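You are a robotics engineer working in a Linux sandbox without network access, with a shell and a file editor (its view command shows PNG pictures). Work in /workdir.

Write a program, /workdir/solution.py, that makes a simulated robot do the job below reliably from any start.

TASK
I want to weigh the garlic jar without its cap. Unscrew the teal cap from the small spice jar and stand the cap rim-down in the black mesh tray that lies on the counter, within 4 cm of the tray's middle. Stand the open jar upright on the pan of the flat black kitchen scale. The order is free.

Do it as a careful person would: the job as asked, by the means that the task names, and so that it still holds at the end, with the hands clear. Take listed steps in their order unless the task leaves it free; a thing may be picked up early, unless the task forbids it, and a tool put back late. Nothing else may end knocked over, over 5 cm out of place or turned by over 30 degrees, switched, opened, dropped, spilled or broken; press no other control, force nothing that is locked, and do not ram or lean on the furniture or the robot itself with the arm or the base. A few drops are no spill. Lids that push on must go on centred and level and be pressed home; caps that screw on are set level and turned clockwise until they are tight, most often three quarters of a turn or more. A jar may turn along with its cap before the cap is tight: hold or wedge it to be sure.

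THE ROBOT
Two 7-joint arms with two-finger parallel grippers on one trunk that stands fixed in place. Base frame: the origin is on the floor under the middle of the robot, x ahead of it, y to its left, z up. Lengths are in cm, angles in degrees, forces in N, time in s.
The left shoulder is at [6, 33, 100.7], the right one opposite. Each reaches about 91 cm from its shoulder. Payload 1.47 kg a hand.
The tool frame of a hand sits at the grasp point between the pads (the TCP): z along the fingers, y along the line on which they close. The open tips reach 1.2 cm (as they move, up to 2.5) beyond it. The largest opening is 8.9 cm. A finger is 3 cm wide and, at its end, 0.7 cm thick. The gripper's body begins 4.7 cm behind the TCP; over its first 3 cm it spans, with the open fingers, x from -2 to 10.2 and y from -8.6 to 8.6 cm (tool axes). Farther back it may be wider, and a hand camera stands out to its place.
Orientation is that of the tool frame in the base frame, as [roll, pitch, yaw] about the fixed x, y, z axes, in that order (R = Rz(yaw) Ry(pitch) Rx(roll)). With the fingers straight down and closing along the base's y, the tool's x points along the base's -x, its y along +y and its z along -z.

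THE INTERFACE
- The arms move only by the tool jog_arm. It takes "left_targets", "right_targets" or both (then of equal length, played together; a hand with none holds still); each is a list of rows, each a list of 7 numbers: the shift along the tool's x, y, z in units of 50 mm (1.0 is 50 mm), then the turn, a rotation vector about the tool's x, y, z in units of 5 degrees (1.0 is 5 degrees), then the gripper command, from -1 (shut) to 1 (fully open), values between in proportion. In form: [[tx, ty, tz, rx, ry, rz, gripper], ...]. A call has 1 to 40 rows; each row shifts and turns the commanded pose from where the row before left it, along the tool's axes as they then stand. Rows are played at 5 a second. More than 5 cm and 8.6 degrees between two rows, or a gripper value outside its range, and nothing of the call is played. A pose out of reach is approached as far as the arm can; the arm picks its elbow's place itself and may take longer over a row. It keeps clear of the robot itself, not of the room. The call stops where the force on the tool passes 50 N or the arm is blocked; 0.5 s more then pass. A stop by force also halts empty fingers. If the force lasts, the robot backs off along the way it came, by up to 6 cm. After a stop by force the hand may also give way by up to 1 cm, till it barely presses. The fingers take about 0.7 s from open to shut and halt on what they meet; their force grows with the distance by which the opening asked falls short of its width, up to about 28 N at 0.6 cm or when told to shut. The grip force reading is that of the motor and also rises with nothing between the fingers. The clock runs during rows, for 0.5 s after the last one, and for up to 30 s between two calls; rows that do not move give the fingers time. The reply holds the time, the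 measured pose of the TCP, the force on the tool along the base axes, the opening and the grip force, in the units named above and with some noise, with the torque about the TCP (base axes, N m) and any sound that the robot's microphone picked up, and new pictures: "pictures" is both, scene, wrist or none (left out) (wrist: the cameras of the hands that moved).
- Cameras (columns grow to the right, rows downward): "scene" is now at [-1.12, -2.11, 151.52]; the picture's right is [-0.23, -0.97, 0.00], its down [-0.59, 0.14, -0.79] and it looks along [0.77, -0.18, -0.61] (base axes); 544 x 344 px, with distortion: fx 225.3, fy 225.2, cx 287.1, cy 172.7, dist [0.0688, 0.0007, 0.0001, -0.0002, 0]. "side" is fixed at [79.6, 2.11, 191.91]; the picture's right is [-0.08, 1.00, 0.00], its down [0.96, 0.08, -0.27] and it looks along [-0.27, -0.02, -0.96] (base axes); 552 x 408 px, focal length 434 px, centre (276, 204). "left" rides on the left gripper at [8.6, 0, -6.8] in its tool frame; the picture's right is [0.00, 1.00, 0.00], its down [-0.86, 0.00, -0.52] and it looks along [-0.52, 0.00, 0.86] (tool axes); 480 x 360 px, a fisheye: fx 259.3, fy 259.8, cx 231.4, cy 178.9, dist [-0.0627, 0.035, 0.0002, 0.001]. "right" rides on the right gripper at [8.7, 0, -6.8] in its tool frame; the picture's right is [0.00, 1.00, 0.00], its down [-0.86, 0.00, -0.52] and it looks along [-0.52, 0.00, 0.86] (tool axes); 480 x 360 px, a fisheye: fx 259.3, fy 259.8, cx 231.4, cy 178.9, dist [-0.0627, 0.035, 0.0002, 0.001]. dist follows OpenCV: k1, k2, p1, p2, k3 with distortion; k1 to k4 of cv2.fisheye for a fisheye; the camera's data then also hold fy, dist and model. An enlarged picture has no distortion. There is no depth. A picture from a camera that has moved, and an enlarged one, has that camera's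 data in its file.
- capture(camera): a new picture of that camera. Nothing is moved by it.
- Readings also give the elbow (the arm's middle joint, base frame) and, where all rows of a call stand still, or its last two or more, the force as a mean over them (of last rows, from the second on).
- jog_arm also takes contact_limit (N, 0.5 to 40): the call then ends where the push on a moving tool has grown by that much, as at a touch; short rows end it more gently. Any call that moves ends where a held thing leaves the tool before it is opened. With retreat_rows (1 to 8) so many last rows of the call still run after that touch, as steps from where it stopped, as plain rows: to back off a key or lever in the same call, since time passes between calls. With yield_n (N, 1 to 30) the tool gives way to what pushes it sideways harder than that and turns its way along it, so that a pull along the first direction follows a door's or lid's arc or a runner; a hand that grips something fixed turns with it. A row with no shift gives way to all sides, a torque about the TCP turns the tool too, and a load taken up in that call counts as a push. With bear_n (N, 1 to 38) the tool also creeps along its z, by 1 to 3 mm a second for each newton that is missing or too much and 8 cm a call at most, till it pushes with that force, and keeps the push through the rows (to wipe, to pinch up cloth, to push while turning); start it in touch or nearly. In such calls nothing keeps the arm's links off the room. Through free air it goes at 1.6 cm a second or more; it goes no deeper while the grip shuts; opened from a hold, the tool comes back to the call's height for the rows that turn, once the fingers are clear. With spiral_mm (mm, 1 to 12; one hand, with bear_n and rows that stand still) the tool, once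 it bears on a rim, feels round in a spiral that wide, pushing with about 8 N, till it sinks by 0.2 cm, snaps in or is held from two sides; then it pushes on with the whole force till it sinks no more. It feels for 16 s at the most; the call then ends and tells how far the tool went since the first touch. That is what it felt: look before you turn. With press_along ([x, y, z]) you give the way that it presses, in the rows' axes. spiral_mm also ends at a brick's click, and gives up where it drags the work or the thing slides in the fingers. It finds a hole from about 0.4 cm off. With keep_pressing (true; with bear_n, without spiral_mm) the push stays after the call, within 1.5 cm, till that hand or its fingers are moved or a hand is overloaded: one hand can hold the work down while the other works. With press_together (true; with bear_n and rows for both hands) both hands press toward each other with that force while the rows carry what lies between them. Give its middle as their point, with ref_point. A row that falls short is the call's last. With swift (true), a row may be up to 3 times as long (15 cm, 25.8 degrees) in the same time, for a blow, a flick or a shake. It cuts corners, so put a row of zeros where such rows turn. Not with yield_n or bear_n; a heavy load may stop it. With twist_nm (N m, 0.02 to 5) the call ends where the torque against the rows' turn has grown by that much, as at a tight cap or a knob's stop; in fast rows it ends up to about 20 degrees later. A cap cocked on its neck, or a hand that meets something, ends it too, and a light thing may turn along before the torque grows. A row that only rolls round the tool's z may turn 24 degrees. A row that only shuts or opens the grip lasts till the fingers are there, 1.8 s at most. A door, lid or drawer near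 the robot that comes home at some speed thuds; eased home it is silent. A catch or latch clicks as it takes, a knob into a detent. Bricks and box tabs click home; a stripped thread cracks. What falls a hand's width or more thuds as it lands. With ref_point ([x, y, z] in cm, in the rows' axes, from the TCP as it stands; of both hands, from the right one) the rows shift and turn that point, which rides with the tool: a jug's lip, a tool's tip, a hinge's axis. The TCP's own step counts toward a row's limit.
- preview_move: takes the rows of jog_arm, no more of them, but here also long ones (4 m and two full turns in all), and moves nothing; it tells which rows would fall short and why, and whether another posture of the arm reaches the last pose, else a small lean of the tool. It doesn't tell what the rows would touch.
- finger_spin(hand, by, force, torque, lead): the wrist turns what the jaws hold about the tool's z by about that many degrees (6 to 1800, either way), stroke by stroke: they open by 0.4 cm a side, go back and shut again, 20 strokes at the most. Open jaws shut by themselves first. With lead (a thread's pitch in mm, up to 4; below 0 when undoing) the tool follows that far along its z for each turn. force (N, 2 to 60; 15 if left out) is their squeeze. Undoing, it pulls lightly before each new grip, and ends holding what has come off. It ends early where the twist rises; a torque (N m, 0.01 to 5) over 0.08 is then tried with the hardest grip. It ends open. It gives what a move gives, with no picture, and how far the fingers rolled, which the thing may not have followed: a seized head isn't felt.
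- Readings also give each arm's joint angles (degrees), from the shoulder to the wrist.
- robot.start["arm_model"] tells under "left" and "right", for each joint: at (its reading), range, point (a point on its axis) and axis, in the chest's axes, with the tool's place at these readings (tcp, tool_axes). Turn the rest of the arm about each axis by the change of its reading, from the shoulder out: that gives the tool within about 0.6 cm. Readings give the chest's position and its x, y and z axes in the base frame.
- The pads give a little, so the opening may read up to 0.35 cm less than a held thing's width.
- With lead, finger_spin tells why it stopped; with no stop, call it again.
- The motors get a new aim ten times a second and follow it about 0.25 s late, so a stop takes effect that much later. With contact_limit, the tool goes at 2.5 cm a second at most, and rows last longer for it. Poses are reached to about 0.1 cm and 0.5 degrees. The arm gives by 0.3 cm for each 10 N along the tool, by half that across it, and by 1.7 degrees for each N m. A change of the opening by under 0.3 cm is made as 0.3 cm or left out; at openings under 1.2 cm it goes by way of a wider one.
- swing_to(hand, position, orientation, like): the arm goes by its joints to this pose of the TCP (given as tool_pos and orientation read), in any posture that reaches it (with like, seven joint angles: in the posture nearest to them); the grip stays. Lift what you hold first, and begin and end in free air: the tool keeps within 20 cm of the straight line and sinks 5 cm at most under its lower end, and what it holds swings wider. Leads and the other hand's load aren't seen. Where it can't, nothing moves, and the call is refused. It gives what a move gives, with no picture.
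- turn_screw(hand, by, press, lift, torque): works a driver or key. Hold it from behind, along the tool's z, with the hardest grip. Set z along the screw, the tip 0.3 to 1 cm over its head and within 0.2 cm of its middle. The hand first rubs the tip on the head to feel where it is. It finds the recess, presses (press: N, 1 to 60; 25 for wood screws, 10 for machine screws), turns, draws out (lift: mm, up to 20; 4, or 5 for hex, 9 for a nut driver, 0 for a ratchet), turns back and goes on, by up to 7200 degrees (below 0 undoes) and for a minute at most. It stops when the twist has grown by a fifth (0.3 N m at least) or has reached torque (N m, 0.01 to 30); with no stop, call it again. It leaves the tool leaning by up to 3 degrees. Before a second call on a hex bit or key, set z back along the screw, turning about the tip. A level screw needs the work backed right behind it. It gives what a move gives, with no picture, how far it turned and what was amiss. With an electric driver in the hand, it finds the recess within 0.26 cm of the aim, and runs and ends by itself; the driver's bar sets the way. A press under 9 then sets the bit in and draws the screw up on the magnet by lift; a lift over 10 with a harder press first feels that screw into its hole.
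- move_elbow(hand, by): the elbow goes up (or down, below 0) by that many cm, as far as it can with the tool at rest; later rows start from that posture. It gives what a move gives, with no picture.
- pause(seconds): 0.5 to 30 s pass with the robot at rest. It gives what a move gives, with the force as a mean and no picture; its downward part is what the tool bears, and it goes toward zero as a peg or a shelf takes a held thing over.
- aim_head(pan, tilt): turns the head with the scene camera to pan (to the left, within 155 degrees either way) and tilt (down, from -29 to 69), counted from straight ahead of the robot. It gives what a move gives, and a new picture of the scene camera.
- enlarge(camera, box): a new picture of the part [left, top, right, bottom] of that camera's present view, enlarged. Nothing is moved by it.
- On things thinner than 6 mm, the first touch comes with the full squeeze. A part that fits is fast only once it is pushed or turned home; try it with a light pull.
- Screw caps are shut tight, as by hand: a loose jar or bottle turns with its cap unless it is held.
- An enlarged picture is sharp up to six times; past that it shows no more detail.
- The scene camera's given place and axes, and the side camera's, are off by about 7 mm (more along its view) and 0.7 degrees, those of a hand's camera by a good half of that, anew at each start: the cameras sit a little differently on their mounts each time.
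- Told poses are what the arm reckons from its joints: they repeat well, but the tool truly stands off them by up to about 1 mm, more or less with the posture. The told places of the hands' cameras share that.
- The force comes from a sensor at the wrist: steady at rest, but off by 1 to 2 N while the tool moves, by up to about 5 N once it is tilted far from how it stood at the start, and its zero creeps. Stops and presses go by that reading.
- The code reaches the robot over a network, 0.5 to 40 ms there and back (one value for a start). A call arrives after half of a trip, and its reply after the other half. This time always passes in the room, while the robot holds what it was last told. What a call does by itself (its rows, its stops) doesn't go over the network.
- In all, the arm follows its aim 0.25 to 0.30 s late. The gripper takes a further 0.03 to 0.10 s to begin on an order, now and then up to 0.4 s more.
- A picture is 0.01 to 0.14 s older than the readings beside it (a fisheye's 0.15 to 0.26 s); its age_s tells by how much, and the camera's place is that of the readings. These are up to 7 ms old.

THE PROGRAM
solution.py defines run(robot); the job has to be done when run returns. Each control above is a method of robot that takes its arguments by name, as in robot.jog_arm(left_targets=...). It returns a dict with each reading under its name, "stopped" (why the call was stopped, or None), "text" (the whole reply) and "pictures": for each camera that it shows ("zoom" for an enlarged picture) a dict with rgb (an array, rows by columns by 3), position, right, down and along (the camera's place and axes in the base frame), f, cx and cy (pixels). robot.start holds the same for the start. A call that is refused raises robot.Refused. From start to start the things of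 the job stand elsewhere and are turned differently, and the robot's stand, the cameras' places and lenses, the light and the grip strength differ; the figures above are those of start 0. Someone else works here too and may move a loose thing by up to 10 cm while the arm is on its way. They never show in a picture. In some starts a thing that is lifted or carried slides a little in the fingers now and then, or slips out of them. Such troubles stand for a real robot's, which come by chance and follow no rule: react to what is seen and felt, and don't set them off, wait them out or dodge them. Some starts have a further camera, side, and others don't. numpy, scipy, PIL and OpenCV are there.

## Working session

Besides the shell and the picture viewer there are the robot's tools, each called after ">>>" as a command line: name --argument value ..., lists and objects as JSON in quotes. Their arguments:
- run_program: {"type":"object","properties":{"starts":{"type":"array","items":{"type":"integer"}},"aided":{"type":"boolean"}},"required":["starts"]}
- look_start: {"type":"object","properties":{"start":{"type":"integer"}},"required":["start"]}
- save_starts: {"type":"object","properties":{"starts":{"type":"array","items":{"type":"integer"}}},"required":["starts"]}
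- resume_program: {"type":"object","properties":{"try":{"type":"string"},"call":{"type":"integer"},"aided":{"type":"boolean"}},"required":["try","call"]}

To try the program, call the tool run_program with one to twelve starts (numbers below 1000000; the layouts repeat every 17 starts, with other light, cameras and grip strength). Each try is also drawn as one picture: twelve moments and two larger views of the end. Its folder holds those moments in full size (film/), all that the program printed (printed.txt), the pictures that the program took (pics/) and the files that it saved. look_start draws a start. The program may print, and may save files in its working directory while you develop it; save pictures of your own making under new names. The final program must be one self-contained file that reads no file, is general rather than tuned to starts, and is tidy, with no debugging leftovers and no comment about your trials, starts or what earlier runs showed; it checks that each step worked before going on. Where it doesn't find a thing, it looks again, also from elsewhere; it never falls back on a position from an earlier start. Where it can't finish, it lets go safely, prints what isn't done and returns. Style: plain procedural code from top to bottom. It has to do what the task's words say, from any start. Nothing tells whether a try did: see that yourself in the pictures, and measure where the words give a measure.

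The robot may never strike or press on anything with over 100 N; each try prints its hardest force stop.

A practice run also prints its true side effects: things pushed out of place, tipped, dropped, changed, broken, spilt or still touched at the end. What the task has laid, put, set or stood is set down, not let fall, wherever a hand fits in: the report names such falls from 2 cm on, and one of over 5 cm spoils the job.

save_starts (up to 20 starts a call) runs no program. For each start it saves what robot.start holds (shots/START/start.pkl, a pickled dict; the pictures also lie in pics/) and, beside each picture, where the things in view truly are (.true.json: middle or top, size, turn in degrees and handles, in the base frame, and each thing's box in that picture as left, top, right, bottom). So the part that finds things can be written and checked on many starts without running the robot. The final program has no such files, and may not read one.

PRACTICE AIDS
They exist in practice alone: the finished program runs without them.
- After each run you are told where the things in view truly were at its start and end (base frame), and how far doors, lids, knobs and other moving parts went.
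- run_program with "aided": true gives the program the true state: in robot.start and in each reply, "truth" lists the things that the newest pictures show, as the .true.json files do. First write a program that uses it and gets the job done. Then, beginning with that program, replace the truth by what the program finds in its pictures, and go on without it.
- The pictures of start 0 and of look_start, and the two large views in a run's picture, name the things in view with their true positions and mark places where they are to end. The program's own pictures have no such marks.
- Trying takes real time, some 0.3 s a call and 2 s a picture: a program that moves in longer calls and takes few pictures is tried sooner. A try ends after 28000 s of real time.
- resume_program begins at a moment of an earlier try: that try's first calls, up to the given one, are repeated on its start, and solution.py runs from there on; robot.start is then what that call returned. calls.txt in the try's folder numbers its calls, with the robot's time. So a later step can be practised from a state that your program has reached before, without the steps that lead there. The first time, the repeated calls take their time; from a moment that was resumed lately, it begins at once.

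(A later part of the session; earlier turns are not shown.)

View /workdir/pics/m_scene_0.png

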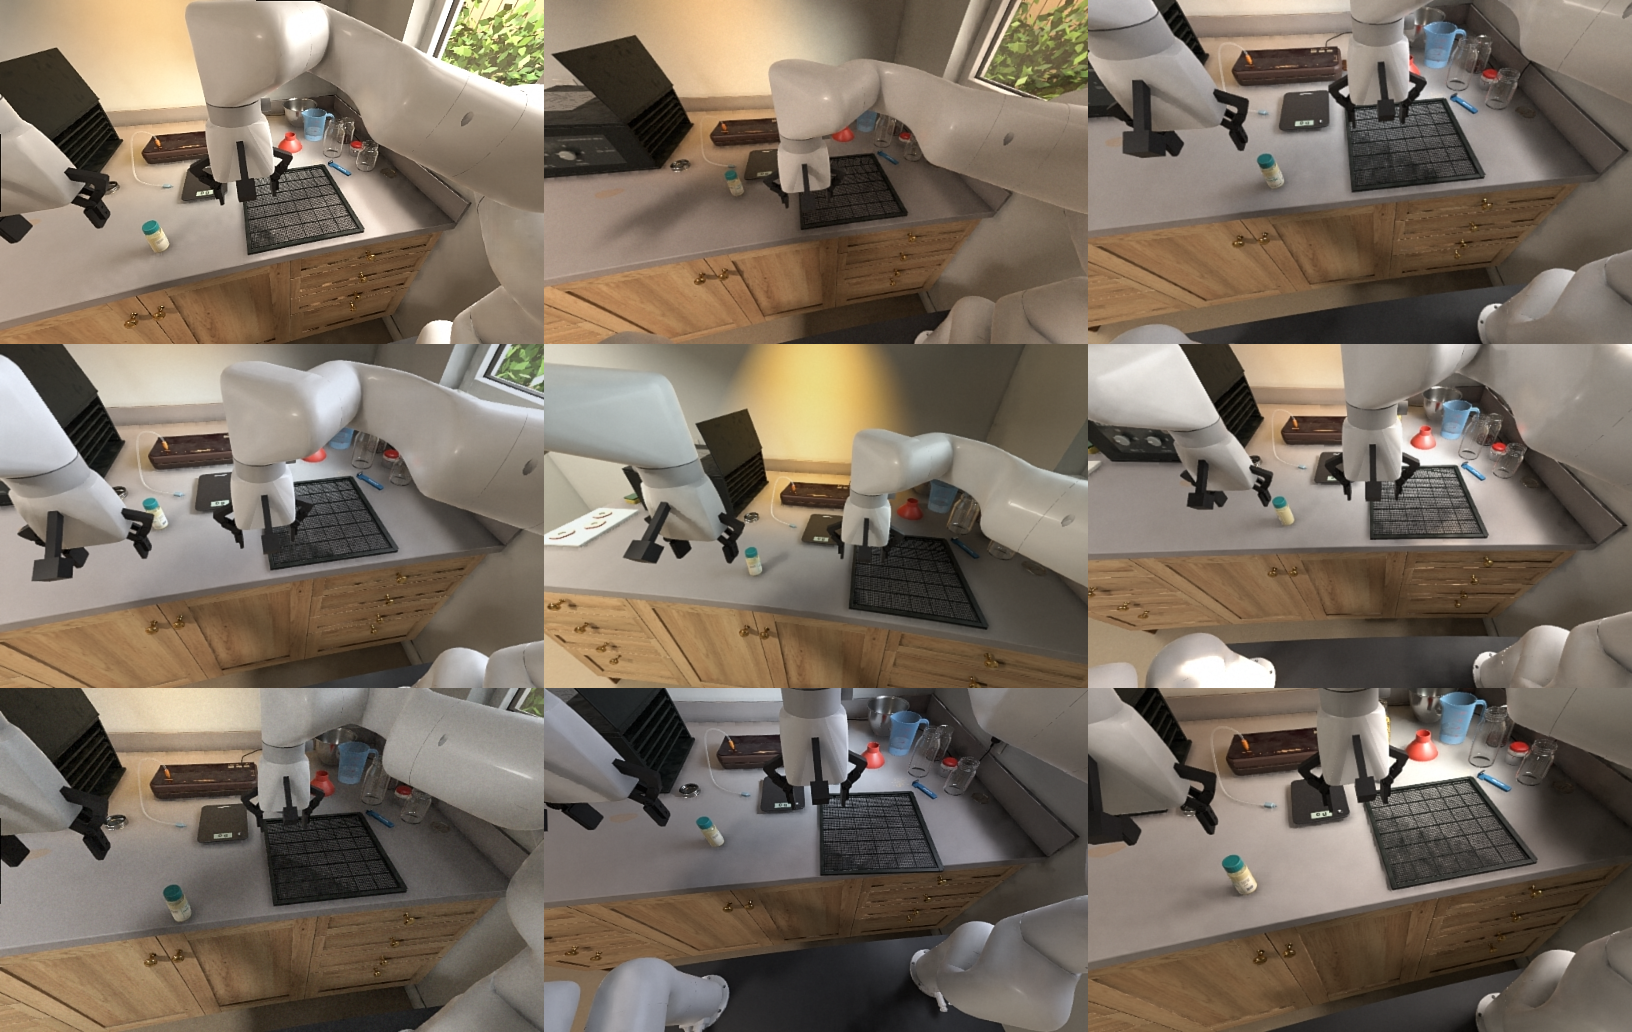

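View /workdir/pics/m_scene_1.png

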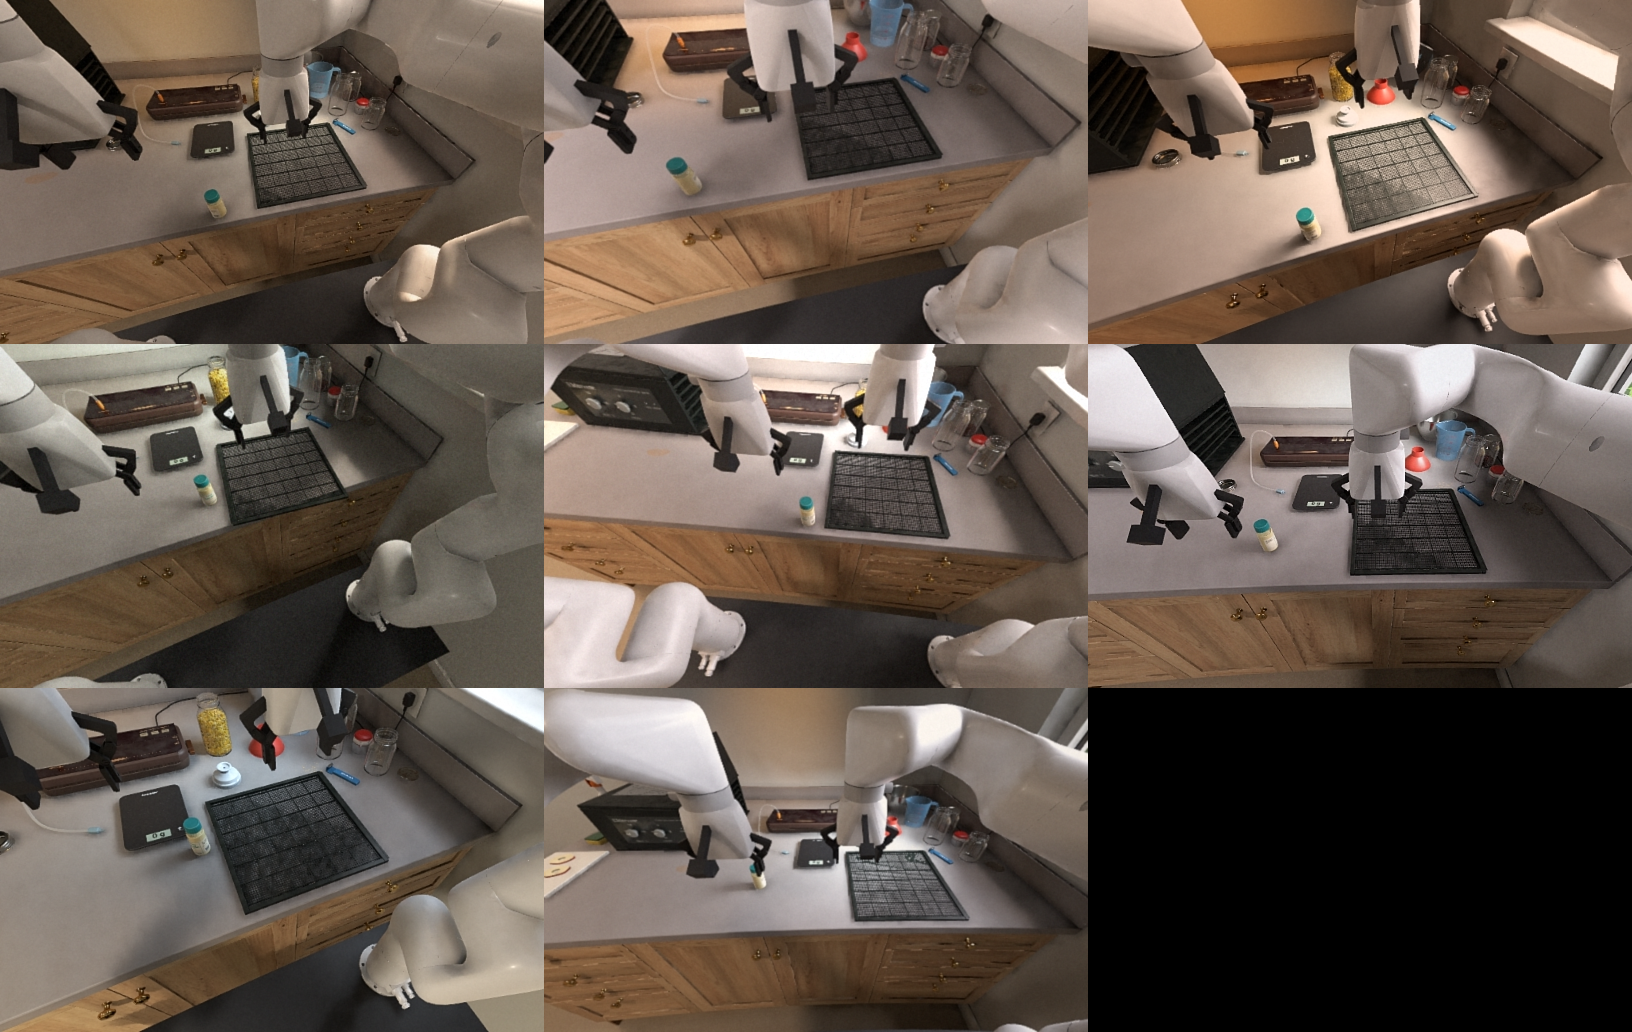

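View /workdir/pics/m_side_0.png

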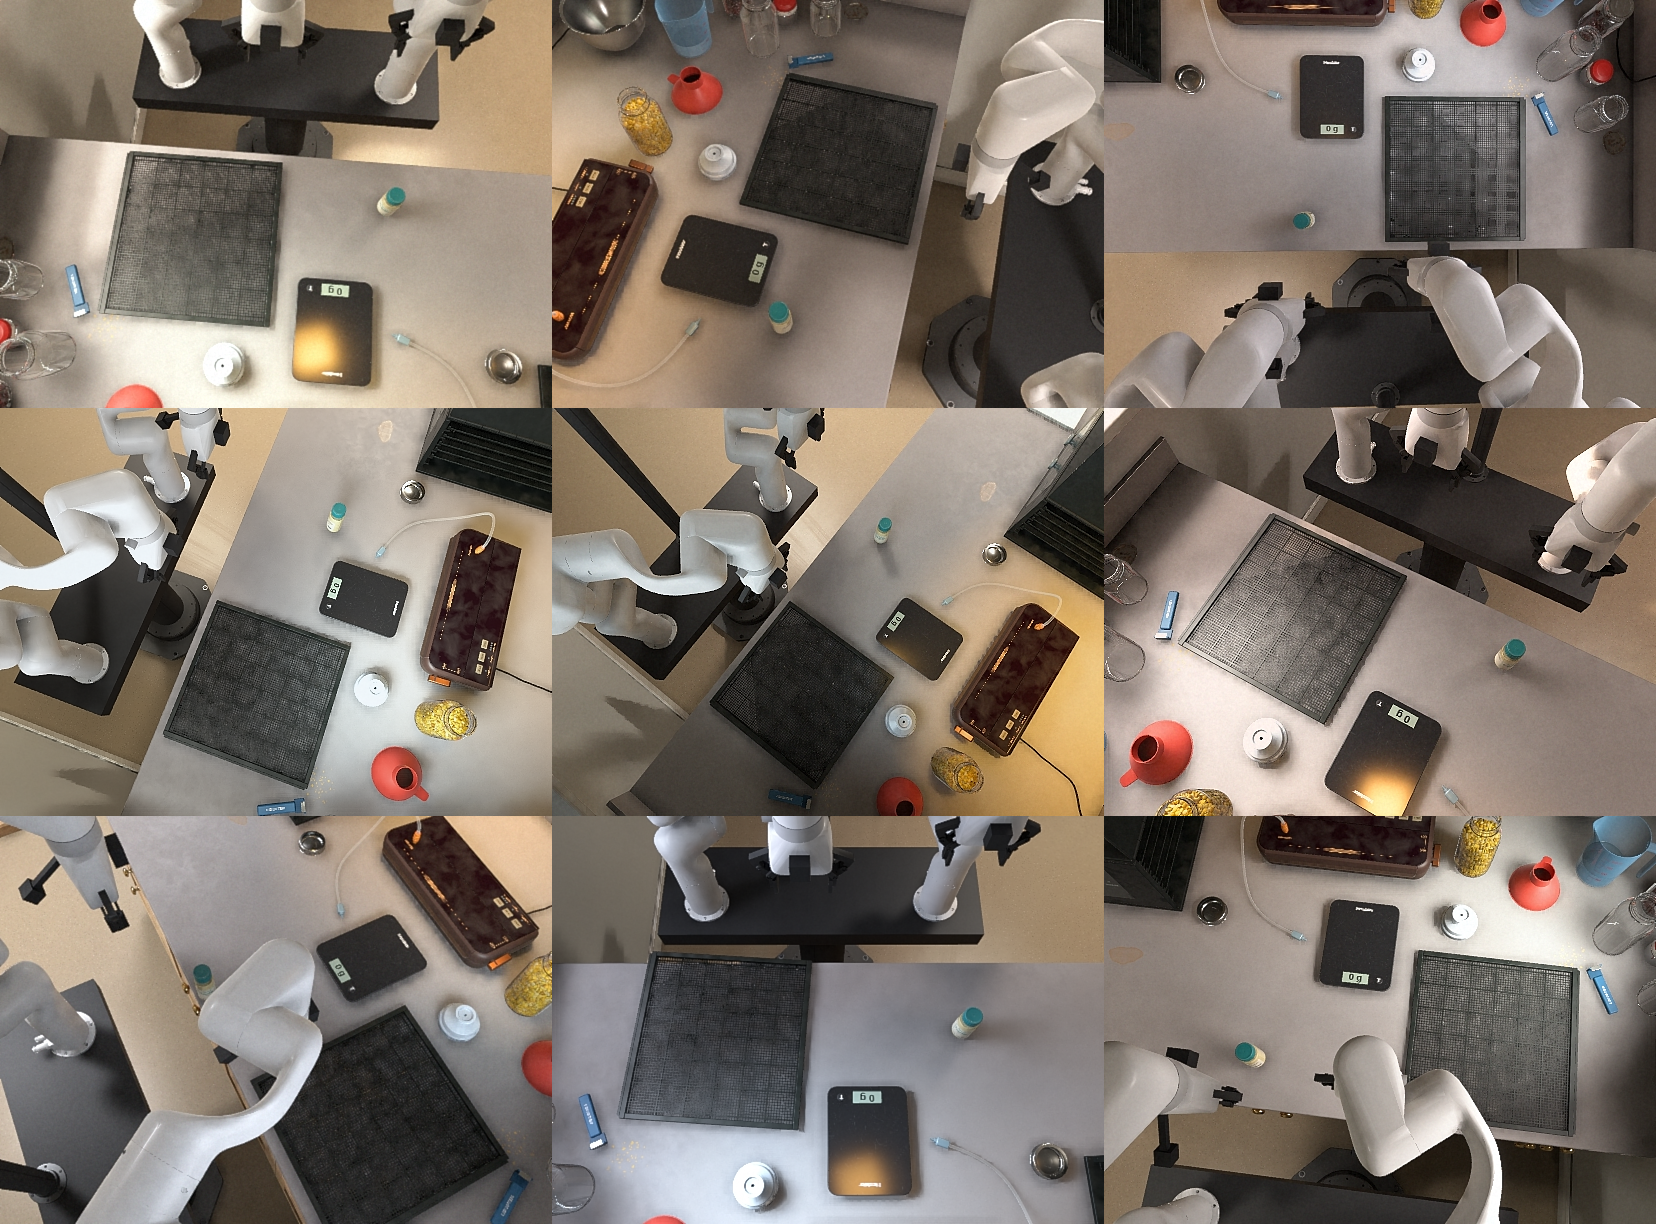

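View /workdir/pics/m_side_1.png

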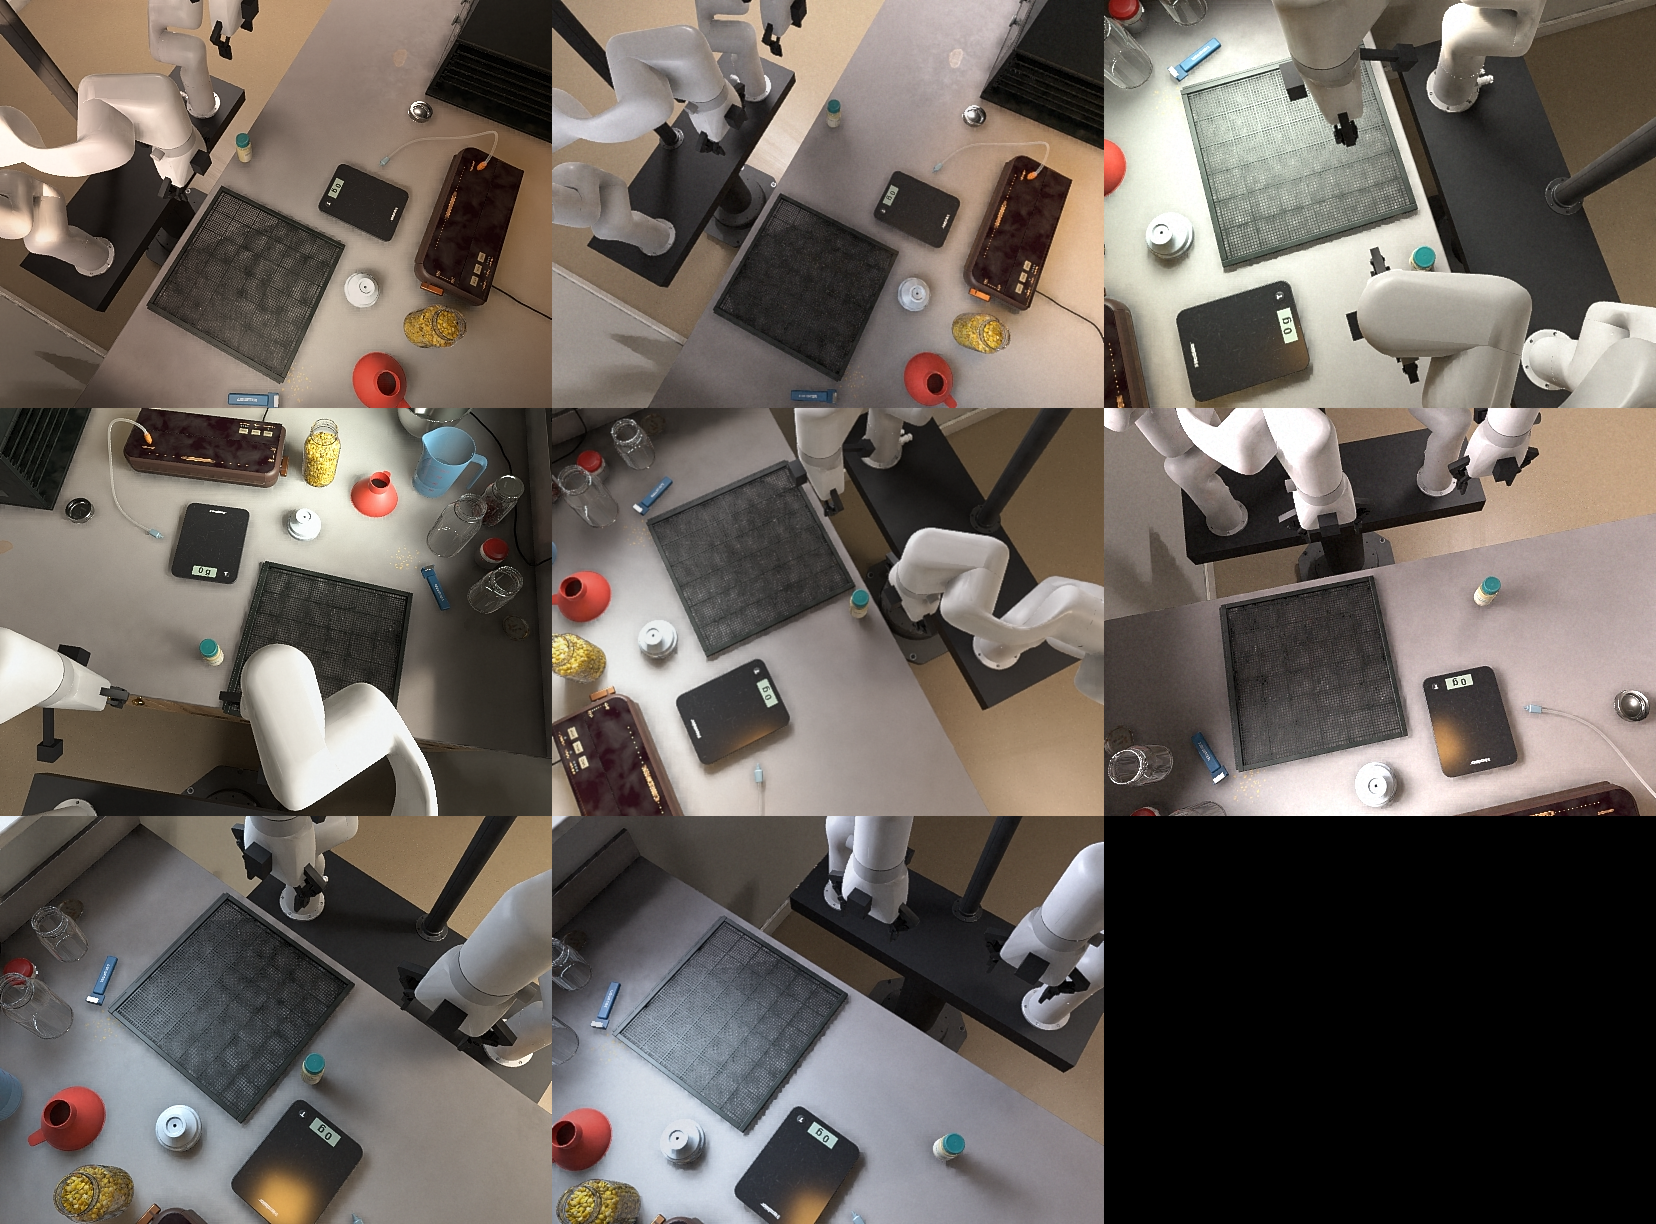

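```bash
mkdir -p /workdir/dev; cd /workdir/dev; cat > kin.py <<'E'
import numpy as np, pickle
from scipy.spatial.transform import Rotation as Rot
from scipy.optimize import least_squares
def fk(m,q,chest=np.array([0,0,100.7])):
    R=np.eye(3); t=np.zeros(3); pts=[]; axs=[]
    for a,p,ax,qq in zip(m['at'],m['point'],m['axis'],q):
        p=np.array(p); ax=np.array(ax)/np.linalg.norm(ax)
        pts.append(R@p+t+chest); axs.append(R@ax)
        Rj=Rot.from_rotvec(ax*np.radians(qq-a)).as_matrix()
        t=R@(p-Rj@p)+t; R=R@Rj
    return R@np.array(m['tcp'])+t+chest, R@np.array(m['tool_axes']).T, np.array(pts), np.array(axs)
def side(yaw,tilt):
    y,t=np.radians([yaw,tilt])
    z=np.array([np.cos(y)*np.cos(t),np.sin(y)*np.cos(t),-np.sin(t)])
    x=np.array([np.cos(y)*np.sin(t),np.sin(y)*np.sin(t),np.cos(t)])
    return np.column_stack([x,np.cross(z,x),z])
def ik(m,p,R,q0,w=0.002):
    lo,hi=np.array(m['range']).T
    def f(q):
        pp,RR,_,_=fk(m,q)
        return np.r_[pp-p,Rot.from_matrix(RR@R.T).as_rotvec()*30,w*(q-q0)]
    r=least_squares(f,np.clip(q0,lo+3,hi-3),bounds=(lo+2,hi-2))
    return r.x,np.linalg.norm(r.fun[:6])
if __name__=='__main__':
    np.set_printoptions(precision=1,suppress=True,linewidth=160)
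    s=pickle.load(open('../shots/0/start.pkl','rb')); m=s['arm_model']['left']
    for i in (1,5,11):
        s2=pickle.load(open(f'../shots/{i}/start.pkl','rb'))
        print(fk(m,s2['left_joint angles'])[0],s2['left_tool_pos'],s2['left_joint angles'],s2['right_joint angles'])
    rng=np.random.default_rng(0)
    for p,yaw in [([49.7,26.5,95.5],-45),([45,5,95.5],-70),([80.8,15,97.3],-40),([28.2,6,95.5],-90)]:
        print(p,yaw)
        for k in range(14):
            q0=np.array([rng.uniform(-60,60),rng.uniform(-30,50),rng.uniform(-40,40),60,rng.choice([-130,130]),60,rng.uniform(-150,150)])
            q,e=ik(m,np.array(p),side(yaw,7),q0)
            if e<.2:
                _,_,pts,_=fk(m,q); print('  ',q,'elbow',pts[3],'wrist',pts[5])
E
python3 kin.py; cd ..; python3 - <<'E'
import pickle
for i in range(17):
    s=pickle.load(open(f'/workdir/shots/{i}/start.pkl','rb'))
    print(i,s['left_joint angles'],s['right_joint angles'],s['left_orientation'],s['right_orientation'], s['pictures']['scene']['position'], s['pictures']['scene']['f'], s['pictures']['left']['f'],s['pictures']['left'].get('model'),s['pictures']['left']['rgb'].shape)
E
```

```text
[ 28.   66.5 114.8] [27.97, 66.5, 114.86] [-35.5, -13.7, -17.7, 100.7, -4.1, 92.4, 127.1] [44.5, -12.7, 4.3, 99.6, 0.9, 93.0, -131.2]
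[ 35.8  29.3 114.3] [35.82, 29.34, 114.27] [54.9, -39.4, -28.7, 116.2, -18.0, 99.1, -151.0] [47.1, -6.1, 4.1, 85.6, 0.4, 100.5, -128.7]
[ 36.8  13.5 117.6] [36.76, 13.49, 117.57] [37.5, -18.2, -3.9, 100.8, -1.2, 97.4, -146.4] [70.1, -19.3, -28.1, 87.5, -9.5, 109.3, -139.8]
[49.7, 26.5, 95.5] -45
   [  82.   -67.3 -113.8  152.9  -81.5  -25.   -16.3] elbow [  6.9  61.2 110. ] wrist [30.2 42.9 91.3]
   [-25.9  27.    1.4 147.9 -70.4 -80.7   4.6] elbow [ 22.2  40.7 124.4] wrist [32.1 44.9 91. ]
   [  81.1   99.6  -82.1  164.7 -173.   129.1  -86.4] elbow [15.6  5.4 95.1] wrist [27.  38.5 98. ]
   [ -11.9   -7.9   -5.4  156.8  110.4   69.4 -151.1] elbow [  7.   33.7 130.4] wrist [ 30.4  40.7 105.1]
   [  84.2  116.   -74.5  163.5 -152.2  124.   -69.8] elbow [13.6  7.9 86.6] wrist [27.1 39.  95.9]
   [  79.1  -85.1  -97.3  136.9 -173.    -9.3   79.7] elbow [  5.6  62.7 102.5] wrist [37.5 49.2 97.2]
   [  10.9   -8.8  -28.   156.5  109.4   66.4 -152.1] elbow [  6.6  35.4 130.4] wrist [ 30.4  40.7 105.2]
   [ -32.3   -8.2   14.7  157.   111.2   71.9 -150.3] elbow [  7.4  32.3 130.4] wrist [ 30.3  40.6 105.1]
   [ -29.    -8.1   11.5  156.9  111.1   71.4 -150.4] elbow [  7.4  32.6 130.4] wrist [ 30.3  40.6 105.1]
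   [  84.2  116.   -74.5  163.5 -152.2  124.   -69.8] elbow [13.6  7.9 86.6] wrist [27.1 39.  95.9]
   [-17.5  27.3  -6.8 147.6 -69.1 -84.    6.1] elbow [ 23.   39.  124.3] wrist [32.3 45.  91. ]
   [ -98.9  -99.6   97.9  164.7 -173.   129.1  -86.4] elbow [15.6  5.4 95.1] wrist [27.  38.5 98. ]
   [ -17.3   -7.9   -0.1  156.8  110.6   70.  -150.9] elbow [  7.1  33.4 130.4] wrist [ 30.3  40.6 105.1]
   [ -23.5   -7.9    6.   156.9  110.9   70.8 -150.6] elbow [  7.3  33.  130.4] wrist [ 30.3  40.6 105.1]
[45, 5, 95.5] -70
   [-71.2  68.8  95.6 143.1 114.5   6.6 173. ] elbow [ 19.7  57.  111.8] wrist [ 37.8  27.5 106. ]
   [ 112.6  -85.9  -96.9  132.1 -173.    -5.4   80.7] elbow [ 22.1  58.  102.2] wrist [43.6 30.7 97.3]
   [-37.3  38.5  43.6 145.4 -70.1 -57.5  -4.5] elbow [ 25.1  43.  121.2] wrist [35.7 28.7 91. ]
   [ -68.1   87.6   79.1  133.7 -154.4   -4.7   58. ] elbow [ 21.7  58.3 100.9] wrist [42.5 30.7 94.5]
   [-29.5  34.9  36.1 144.7 -69.1 -62.5  -1.7] elbow [ 25.1  40.3 122.3] wrist [36.1 28.8 91. ]
   [ 112.3  -86.9  -99.5  132.9 -161.1   -5.1   66.2] elbow [ 21.9  58.2 101.4] wrist [43.  30.7 95.5]
   [ 112.6  -85.9  -96.9  132.1 -173.    -5.4   80.7] elbow [ 22.1  58.  102.2] wrist [43.6 30.7 97.3]
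   [111.3 -79.6 -86.1 137.3 134.6  -2.5 145.2] elbow [ 21.3  57.9 106.3] wrist [ 41.   28.8 104.7]
   [-67.8  82.5  91.2 134.3 150.6  -4.5 125.3] elbow [ 21.8  57.9 104.6] wrist [ 42.6  29.6 102.9]
   [-67.9  81.9  91.9 134.9 146.9  -4.1 129.9] elbow [ 21.8  57.9 105. ] wrist [ 42.3  29.5 103.3]
   [ -27.6   -3.9   41.6  151.4  117.3   68.8 -150.7] elbow [  9.3  30.8 130.2] wrist [ 33.4  26.  105.1]
   [ 112.6  -85.9  -96.9  132.1 -173.    -5.4   80.7] elbow [ 22.1  58.  102.2] wrist [43.6 30.7 97.3]
   [  -2.5   -3.    16.6  151.2  116.8   67.3 -151.4] elbow [  9.6  31.7 130.2] wrist [ 33.5  26.  105.1]
   [ 108.7  101.3  -83.2  158.9 -173.   120.7  -84.7] elbow [ 1.7  4.2 94.4] wrist [29.5 25.5 97.8]
[80.8, 15, 97.3] -40
   [  47.7   52.8  -56.6   94.4  146.    64.2 -118.8] elbow [ 26.1  17.4 116.1] wrist [ 58.1  25.4 103.9]
   [  58.   108.7 -102.2   97.3 -173.    77.4  -74.1] elbow [25.2 11.9 92.3] wrist [57.1 25.3 98.2]
   [  11.4   37.4   -5.9   90.5  128.5   44.9 -138.6] elbow [ 27.6  29.2 120.8] wrist [ 59.3  26.4 106. ]
   [   1.9   37.6    6.6   89.7  125.4   40.5 -142.2] elbow [ 28.   31.7 120.7] wrist [ 59.6  26.7 106.3]
   [  36.8   44.1  -40.2   93.   138.6   57.2 -127. ] elbow [ 26.6  21.8 119. ] wrist [ 58.6  25.7 104.8]
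   [  21.1   38.5  -18.7   91.4  131.8   49.3 -134.7] elbow [ 27.3  26.6 120.5] wrist [ 59.1  26.2 105.6]
   [   8.9   37.3   -2.7   90.3  127.7   43.8 -139.5] elbow [ 27.7  29.8 120.8] wrist [ 59.4  26.5 106. ]
   [  32.9   42.1  -34.7   92.5  136.7   55.1 -129.2] elbow [ 26.8  23.1 119.5] wrist [ 58.7  25.9 105.1]
   [  58.   108.7 -102.2   97.3 -173.    77.4  -74.1] elbow [25.2 11.9 92.3] wrist [57.1 25.3 98.2]
   [-30.7  69.9  50.7  80.1 -74.9 -25.7  13.8] elbow [ 32.7  44.2 107.6] wrist [62.5 32.7 93. ]
   [  1.   59.3  -5.2  71.5 -57.2 -52.5  43.1] elbow [ 33.9  33.  111.2] wrist [64.8 35.1 94.8]
   [-34.5  83.9  83.2  62.8 171.1 -12.9 106.4] elbow [ 33.   45.3 103.2] wrist [ 66.9  36.2 102.4]
   [ -3.6  59.    2.8  72.5 -60.4 -49.4  39.4] elbow [ 33.8  34.5 111.3] wrist [64.6 34.9 94.5]
   [   1.1   37.7    7.7   89.6  125.1   40.1 -142.5] elbow [ 28.   31.9 120.7] wrist [ 59.6  26.7 106.3]
[28.2, 6, 95.5] -90
   [  10.1  -22.4    0.2  170.3   95.    78.7 -147.8] elbow [ -0.2  34.1 129.8] wrist [ 24.1  29.7 104.9]
   [118.5  91.4 -85.6 177.9 173.  149.  -99.2] elbow [-3.4  4.8 99.6] wrist [20.7 30.3 99.7]
   [  35.3  -24.6  -24.8  170.2   91.7   68.9 -148.3] elbow [  0.9  39.3 129.3] wrist [ 24.2  29.7 104.9]
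   [ 103.3  -82.6  -98.8  148.7 -173.   -18.4   76.5] elbow [ 17.8  60.2 103.7] wrist [35.6 30.7 96.7]
   [ -60.  -100.5  106.3  177.5 -160.9  147.9  -82.8] elbow [-3.9  5.8 93.9] wrist [20.7 30.6 97.6]
   [ 123.5  111.4  -62.8  175.7 -137.8  141.5  -67.5] elbow [-4.7  8.4 87.8] wrist [21.2 30.9 95.6]
   [ 103.3  -82.6  -98.8  148.7 -173.   -18.4   76.5] elbow [ 17.8  60.2 103.7] wrist [35.6 30.7 96.7]
   [  -2.6  -23.1   12.8  170.5   96.6   83.4 -147.3] elbow [ -0.7  31.5 129.7] wrist [ 24.1  29.7 104.9]
   [ 123.1  110.4  -63.6  175.8 -139.4  142.2  -68.6] elbow [-4.6  8.1 88.3] wrist [21.1 30.8 95.8]
   [  15.3  -22.5   -5.   170.3   94.4   76.8 -147.9] elbow [ -0.   35.1 129.8] wrist [ 24.2  29.7 104.9]
   [  -5.1  -23.3   15.3  170.5   97.    84.4 -147.2] elbow [ -0.8  31.  129.6] wrist [ 24.1  29.7 104.8]
   [102.5 -90.3 -88.1 150.1 156.  -19.2 114.6] elbow [ 17.5  60.5 100.7] wrist [ 35.1  30.1 101.6]
   [-77.3  88.4  89.6 149.4 163.  -18.7 106. ] elbow [ 17.6  60.4 101.5] wrist [ 35.5  30.2 100.6]
   [ -10.3  -24.    20.3  170.5   97.7   86.4 -147. ] elbow [ -1.   29.9 129.5] wrist [ 24.1  29.7 104.8]
0 [71.8, -38.1, -24.5, 95.6, -17.0, 118.8, -136.3] [44.4, -5.0, 5.2, 77.1, 0.5, 107.8, -130.3] [180.0, 0.1, -180.0] [180.0, 0.0, 180.0] [ -1.12  -2.11 151.52] 225.3 259.3 fisheye (360, 480, 3)
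1 [-35.5, -13.7, -17.7, 100.7, -4.1, 92.4, 127.1] [44.5, -12.7, 4.3, 99.6, 0.9, 93.0, -131.2] [-180.0, 0.0, -180.0] [180.0, 0.0, -180.0] [ -1.22  -1.51 151.05] 204.1 259.3 fisheye (360, 480, 3)
2 [79.5, -39.7, -29.7, 104.4, -19.7, 110.3, -131.2] [35.1, -7.1, 3.9, 89.9, 0.5, 97.1, -141.0] [179.9, 0.0, -180.0] [-180.0, 0.1, -180.0] [ -2.08  -1.05 149.53] 256.1 259.3 fisheye (360, 480, 3)
3 [64.9, -40.6, -24.1, 115.2, -15.8, 102.4, -137.4] [43.2, -14.4, 4.7, 101.6, 1.2, 92.7, -132.3] [180.0, 0.1, 180.0] [180.0, 0.0, -179.9] [ -1.49  -1.48 150.54] 252.0 259.3 fisheye (360, 480, 3)
4 [61.8, -44.6, -19.6, 104.0, -15.5, 117.9, -139.9] [39.2, -1.7, 4.3, 88.4, 0.1, 93.2, -136.5] [-180.0, 0.0, -180.0] [-180.0, 0.0, 180.0] [ -0.74   1.35 152.14] 220.2 259.3 fisheye (360, 480, 3)
5 [54.9, -39.4, -28.7, 116.2, -18.0, 99.1, -151.0] [47.1, -6.1, 4.1, 85.6, 0.4, 100.5, -128.7] [180.0, 0.0, -179.9] [-180.0, 0.0, 180.0] [-1.7800e+00 -1.2000e-01  1.4986e+02] 221.4 259.3 fisheye (360, 480, 3)
6 [65.9, -36.7, -22.6, 96.9, -14.9, 117.1, -139.4] [25.5, 1.3, 7.6, 85.3, -0.2, 93.3, -147.0] [179.8, -0.2, 180.0] [180.0, 0.0, -180.0] [ -1.63  -1.23 150.25] 261.0 259.3 fisheye (360, 480, 3)
7 [76.6, -47.5, -23.8, 102.6, -20.2, 120.6, -130.7] [43.6, -8.7, 5.1, 85.0, 0.7, 103.5, -131.2] [-179.9, 0.1, 179.9] [180.0, 0.1, -180.0] [ -2.5   -0.73 148.96] 214.6 259.3 fisheye (360, 480, 3)
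8 [46.2, -26.7, -13.1, 101.8, -6.0, 104.3, -146.9] [34.0, -8.9, 3.6, 91.9, 0.5, 97.0, -142.3] [179.9, -0.1, -179.9] [180.0, 0.0, 179.9] [ -2.16  -1.72 149.59] 280.5 259.3 fisheye (360, 480, 3)
9 [76.1, -37.2, -27.2, 96.3, -18.0, 116.6, -134.4] [43.6, -10.9, -5.6, 93.6, -1.1, 97.3, -142.0] [-180.0, 0.0, 180.0] [-180.0, 0.0, 180.0] [ -2.03  -1.78 149.78] 205.2 259.3 fisheye (360, 480, 3)
10 [67.0, -41.1, -23.2, 105.3, -16.3, 112.6, -137.4] [42.9, -9.4, 4.7, 84.0, 0.8, 105.3, -132.1] [180.0, 0.0, -180.0] [180.0, 0.0, 179.9] [ -2.37  -1.63 149.28] 266.2 259.3 fisheye (360, 480, 3)
11 [37.5, -18.2, -3.9, 100.8, -1.2, 97.4, -146.4] [70.1, -19.3, -28.1, 87.5, -9.5, 109.3, -139.8] [-180.0, 0.0, 180.0] [180.0, 0.0, 180.0] [ -2.42  -2.28 149.43] 228.6 259.3 fisheye (360, 480, 3)
12 [81.2, -34.2, -33.4, 107.4, -18.3, 101.5, -131.2] [61.1, -18.1, -21.6, 95.2, -6.7, 101.7, -140.7] [-179.9, 0.0, 180.0] [180.0, -0.1, 179.9] [ -3.11  -2.81 148.83] 228.5 259.3 fisheye (360, 480, 3)
13 [75.1, -37.4, -29.5, 110.5, -17.9, 102.6, -133.1] [35.0, -4.4, 3.7, 80.5, 0.2, 103.9, -141.2] [-180.0, 0.0, 179.9] [-179.9, 0.1, 179.9] [ -2.32   0.69 149.17] 214.6 259.3 fisheye (360, 480, 3)
14 [55.5, -40.9, -28.4, 113.2, -18.6, 103.4, -151.2] [38.8, -0.8, 4.7, 84.9, 0.0, 95.9, -136.5] [-180.0, -0.1, 179.9] [-180.0, 0.1, 180.0] [-1.2600e+00 -1.5000e-01  1.5074e+02] 247.3 259.3 fisheye (360, 480, 3)
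15 [50.5, -12.1, -13.6, 84.9, -3.0, 106.9, -143.6] [68.7, -28.5, -26.0, 95.5, -12.9, 110.0, -138.9] [180.0, 0.0, -180.0] [-179.9, 0.0, 179.8] [ -3.    -2.98 149.03] 278.4 259.3 fisheye (360, 480, 3)
16 [88.6, -36.0, -34.7, 98.4, -21.0, 111.2, -128.6] [33.5, -5.9, 4.5, 83.1, 0.5, 102.7, -141.9] [179.9, 0.0, 179.8] [-180.0, 0.0, -180.0] [ -0.98  -0.35 151.32] 203.2 259.3 fisheye (360, 480, 3)
```

```bash
cd /workdir; cat > dev/lib.py <<'E'
import numpy as np, pickle
from scipy.spatial.transform import Rotation as Rot
from PIL import Image
DOWN=np.diag([-1.,1,-1])
def Rz(a): return Rot.from_euler('z',a,degrees=True).as_matrix()
def side(yaw,tilt):
    y,t=np.radians([yaw,tilt])
    z=np.array([np.cos(y)*np.cos(t),np.sin(y)*np.cos(t),-np.sin(t)])
    x=np.array([np.cos(y)*np.sin(t),np.sin(y)*np.sin(t),np.cos(t)])
    return np.column_stack([x,np.cross(z,x),z])
def pose(s,h): return np.array(s[h+'_tool_pos']),Rot.from_euler('xyz',s[h+'_orientation'],degrees=True).as_matrix()
def rpy(R): return [float(v) for v in Rot.from_matrix(R).as_euler('xyz',degrees=True)]
def rows(s,h,p,R,g,step=4.,turn=8.):
    p0,R0=pose(s,h)
    if R is None: R=R0
    p=np.array(p,float)
    rv=Rot.from_matrix(R0.T@R).as_rotvec()
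    n=int(max(1,np.ceil(np.linalg.norm(p-p0)/step),np.ceil(np.degrees(np.linalg.norm(rv))/turn)))
    out=[]
    for i in range(n):
        Ri=R0@Rot.from_rotvec(rv*i/n).as_matrix()
        out.append([float(v) for v in np.r_[Ri.T@(p-p0)/n/5,np.degrees(rv)/n/5,g]])
    return out
def move(robot,s,h,p,R,g,step=4.,**kw):
    r=robot.jog_arm(**{h+'_targets':rows(s,h,p,R,g,step)},**kw)
    print('move',h,np.round(p,1),'->',r[h+'_tool_pos'],r[h+'_orientation'],r[h+'_joint angles'],'F',r[h+'_force'],'w',r[h+'_grip_width'],r['stopped'])
    return r
def grip(robot,h,g,n=5,**kw):
    r=robot.jog_arm(**{h+'_targets':[[0,0,0,0,0,0,g]]*n},**kw)
    print('grip',h,g,r[h+'_grip_width'],r[h+'_gripper_force'],r[h+'_force'],r[h+'_wrist_torque'],r['stopped'])
    return r
def keep(r,name):
    for c,p in r['pictures'].items():
        Image.fromarray(p['rgb']).save(f'{name}_{c}.png')
    pickle.dump(r,open(f'{name}.pkl','wb'))
E
cat dev/lib.py > solution.py; cat >> solution.py <<'E'
def run(robot):
    s=robot.start
    s=move(robot,s,'left',[30,45,125],DOWN,1)
    s=move(robot,s,'right',[45,-3,138],Rz(90)@DOWN,1)
    s=robot.aim_head(pan=0,tilt=5)
    print(s['text'])
    r=robot.enlarge(camera='scene',box=[200,80,380,260]); keep(r,'prof_open'); print(r['text'])
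    s=grip(robot,'right',-0.1)
    r=robot.enlarge(camera='scene',box=[200,80,380,260]); keep(r,'prof_39')
    s=move(robot,s,'right',[45,-3,138],DOWN,-0.1)
    r=robot.enlarge(camera='scene',box=[200,80,380,260]); keep(r,'front_39')
    s=grip(robot,'right',1)
    r=robot.enlarge(camera='scene',box=[200,80,380,260]); keep(r,'front_open')
    s=move(robot,s,'right',[35,-35,125],DOWN,1)
    s=robot.aim_head(pan=10,tilt=45)
    s=robot.swing_to(hand='left',position=[42,35,115],orientation=rpy(side(-50,7)),like=[-10,-8,0,150,110,70,-150])
    print(s['text'])
    r=robot.capture(camera='left'); keep(r,'leftview')
    r=robot.capture(camera='scene'); keep(r,'leftview')
E
```

```text
(no output)
```

>>> run_program --starts '[0]' --aided true

```text
start 0: the program ran to its end; ended at 17 s after 15 calls; force stops 0; side effects: none; picture: runs/002_start0/film.png
truly, at the start (base frame, cm): spice jar middle [49.7, 26.5, 96.0], turned 47.0 degrees; lid middle [49.7, 26.5, 100.4], turned 47.0 degrees; bottom drying tray top [60.0, -18.0, 91.5], turned -90.0 degrees; kitchen scale pan top [80.8, 15.0, 92.8], turned -90.0 degrees
truly, at the end (base frame, cm): spice jar middle [49.7, 26.5, 96.0], turned 47.0 degrees; lid middle [49.7, 26.5, 100.4], turned 47.0 degrees; bottom drying tray top [60.0, -18.0, 91.5], turned -90.0 degrees; kitchen scale pan top [80.8, 15.0, 92.8], turned -90.0 degrees; kitchen scale tare button middle [70.4, 9.5, 92.9], slid to -0.0 (shut 0.0, open 0.2); grey hose plug middle [79.6, 29.9, 91.6], turned 61.0 degrees
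truly, parts that move: kitchen scale tare button slides from 0 (shut) to 2 (open) mm: -0 at the start, -0 to -0 on the way, -0 at the end
move left [ 30  45 125] -> [29.91, 45.01, 124.99] [-179.8, 0.0, -180.0] [68.1, -51.2, -32.6, 90.6, -33.3, 130.4, -156.9] F [-0.1, -0.5, 0.1] w 8.9 None
move right [ 45  -3 138] -> [37.57, -2.36, 129.72] [-179.9, 0.0, -140.9] [42.5, 24.7, 5.1, 21.7, -3.1, 133.7, -174.1] F [0.2, 0.2, -0.2] w 8.9 None
time: 4.7
left_tool_pos: [29.92, 45.01, 124.99]
left_orientation: [180.0, 0.1, -179.9]
left_force: [-0.3, 0.5, 0.4]
left_wrist_torque: [-0.08, -0.04, -0.01]
left_grip_width: 8.9
left_gripper_force: 0.0
left_joint angles: [68.0, -51.2, -32.5, 90.7, -33.4, 130.4, -156.8]
left_elbow: [1.09, 52.62, 122.5]
right_tool_pos: [37.53, -2.37, 129.74]
right_orientation: [-179.9, 0.0, -141.0]
right_force: [0.2, -0.1, -0.1]
right_wrist_torque: [0.0, 0.02, 0.01]
right_grip_width: 8.9
right_gripper_force: 0.1
right_joint angles: [42.5, 24.5, 5.1, 21.9, -3.1, 133.7, -174.0]
right_elbow: [18.08, -21.2, 125.2]
chest position: [0.01, -0.01, 100.71]
chest axes: [[1.0, 0.0, 0.0], [0.0, 1.0, 0.0], [0.0, 0.0, 1.0]]
head pan, tilt: [0.0, 5.1]
1.94 times; it has an f, cx and cy of its own
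grip right -0.1 4.03 0.1 [0.3, -0.2, 0.0] [0.01, 0.04, 0.01] None
move right [ 45  -3 138] -> [37.63, -2.4, 129.73] [-179.9, 0.0, -141.5] [42.4, 24.4, 5.0, 22.2, -3.0, 133.4, -173.6] F [0.3, -0.1, -0.2] w 4.03 None
grip right 1 8.9 0.0 [0.1, 0.0, -0.2] [-0.01, 0.01, 0.01] None
move right [ 35 -35 125] -> [34.9, -35.07, 124.88] [180.0, -0.1, 179.7] [24.4, -26.4, -16.8, 92.4, -8.0, 112.9, -173.5] F [0.3, -0.2, -0.1] w 8.9 None
time: 16.9
left_tool_pos: [42.03, 35.04, 115.0]
left_orientation: [179.0, -83.0, -49.0]
left_force: [-0.2, -0.5, 0.3]
left_wrist_torque: [0.05, 0.02, 0.05]
left_grip_width: 8.9
left_gripper_force: 0.0
left_joint angles: [-42.6, -34.8, -3.0, 148.4, 80.0, 91.0, -113.9]
left_elbow: [-3.32, 24.8, 127.8]
right_tool_pos: [34.91, -34.99, 124.9]
right_orientation: [-179.9, 0.0, 179.8]
right_force: [0.0, 0.0, -0.1]
right_wrist_torque: [0.01, 0.01, 0.01]
right_grip_width: 8.9
right_gripper_force: 0.0
right_joint angles: [24.5, -26.4, -16.6, 92.3, -8.1, 113.0, -173.5]
right_elbow: [-1.12, -37.89, 129.18]
chest position: [0.01, -0.01, 100.71]
chest axes: [[1.0, 0.0, 0.0], [0.0, 1.0, 0.0], [0.0, 0.0, 1.0]]
head pan, tilt: [10.0, 44.9]
```

```bash
cd /workdir/runs/002_start0; ls . pics film; cat calls.txt | cut -c1-200; python3 - <<'E'
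from PIL import Image
ims=[Image.open(f) for f in ['prof_open_zoom.png','prof_39_zoom.png','leftview_left.png','leftview_scene.png']]
print([i.size for i in ims])
M=Image.new('RGB',(1100,760))
for k,i in enumerate(ims): M.paste(i,((k%2)*550,(k//2)*390))
M.save('/workdir/pics/t.png')
E
```

```text
.:
calls.txt
film
film.png
front_39.pkl
front_39_zoom.png
front_open.pkl
front_open_zoom.png
leftview.pkl
leftview_left.png
leftview_scene.png
pics
printed.txt
prof_39.pkl
prof_39_zoom.png
prof_open.pkl
prof_open_zoom.png
solution.py

film:
00_0s.png
01_0s.png
02_5s.png
03_5s.png
04_10s.png
05_10s.png
06_14s.png
07_14s.png
08_17s.png
09_17s.png
10_17s.png
11_17s.png

pics:
000_left.json
000_left.png
000_right.json
000_right.png
000_scene.json
000_scene.png
000_side.json
000_side.png
003_scene.json
003_scene.png
004_zoom.json
004_zoom.png
006_zoom.json
006_zoom.png
008_zoom.json
008_zoom.png
011_zoom.json
011_zoom.png
013_scene.json
013_scene.png
015_left.json
015_left.png
016_scene.json
016_scene.png
1 1.6 s jog_arm
2 3.4 s jog_arm
3 4.7 s aim_head
4 4.7 s enlarge
5 6.8 s jog_arm
6 6.8 s enlarge
7 7.7 s jog_arm
8 7.7 s enlarge
9 9.8 s jog_arm
10 9.8 s enlarge
11 12.4 s jog_arm
12 13.9 s aim_head
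13 16.9 s swing_to
14 16.9 s capture
15 17.0 s capture
[(544, 346), (544, 346), (480, 360), (544, 344)]
```

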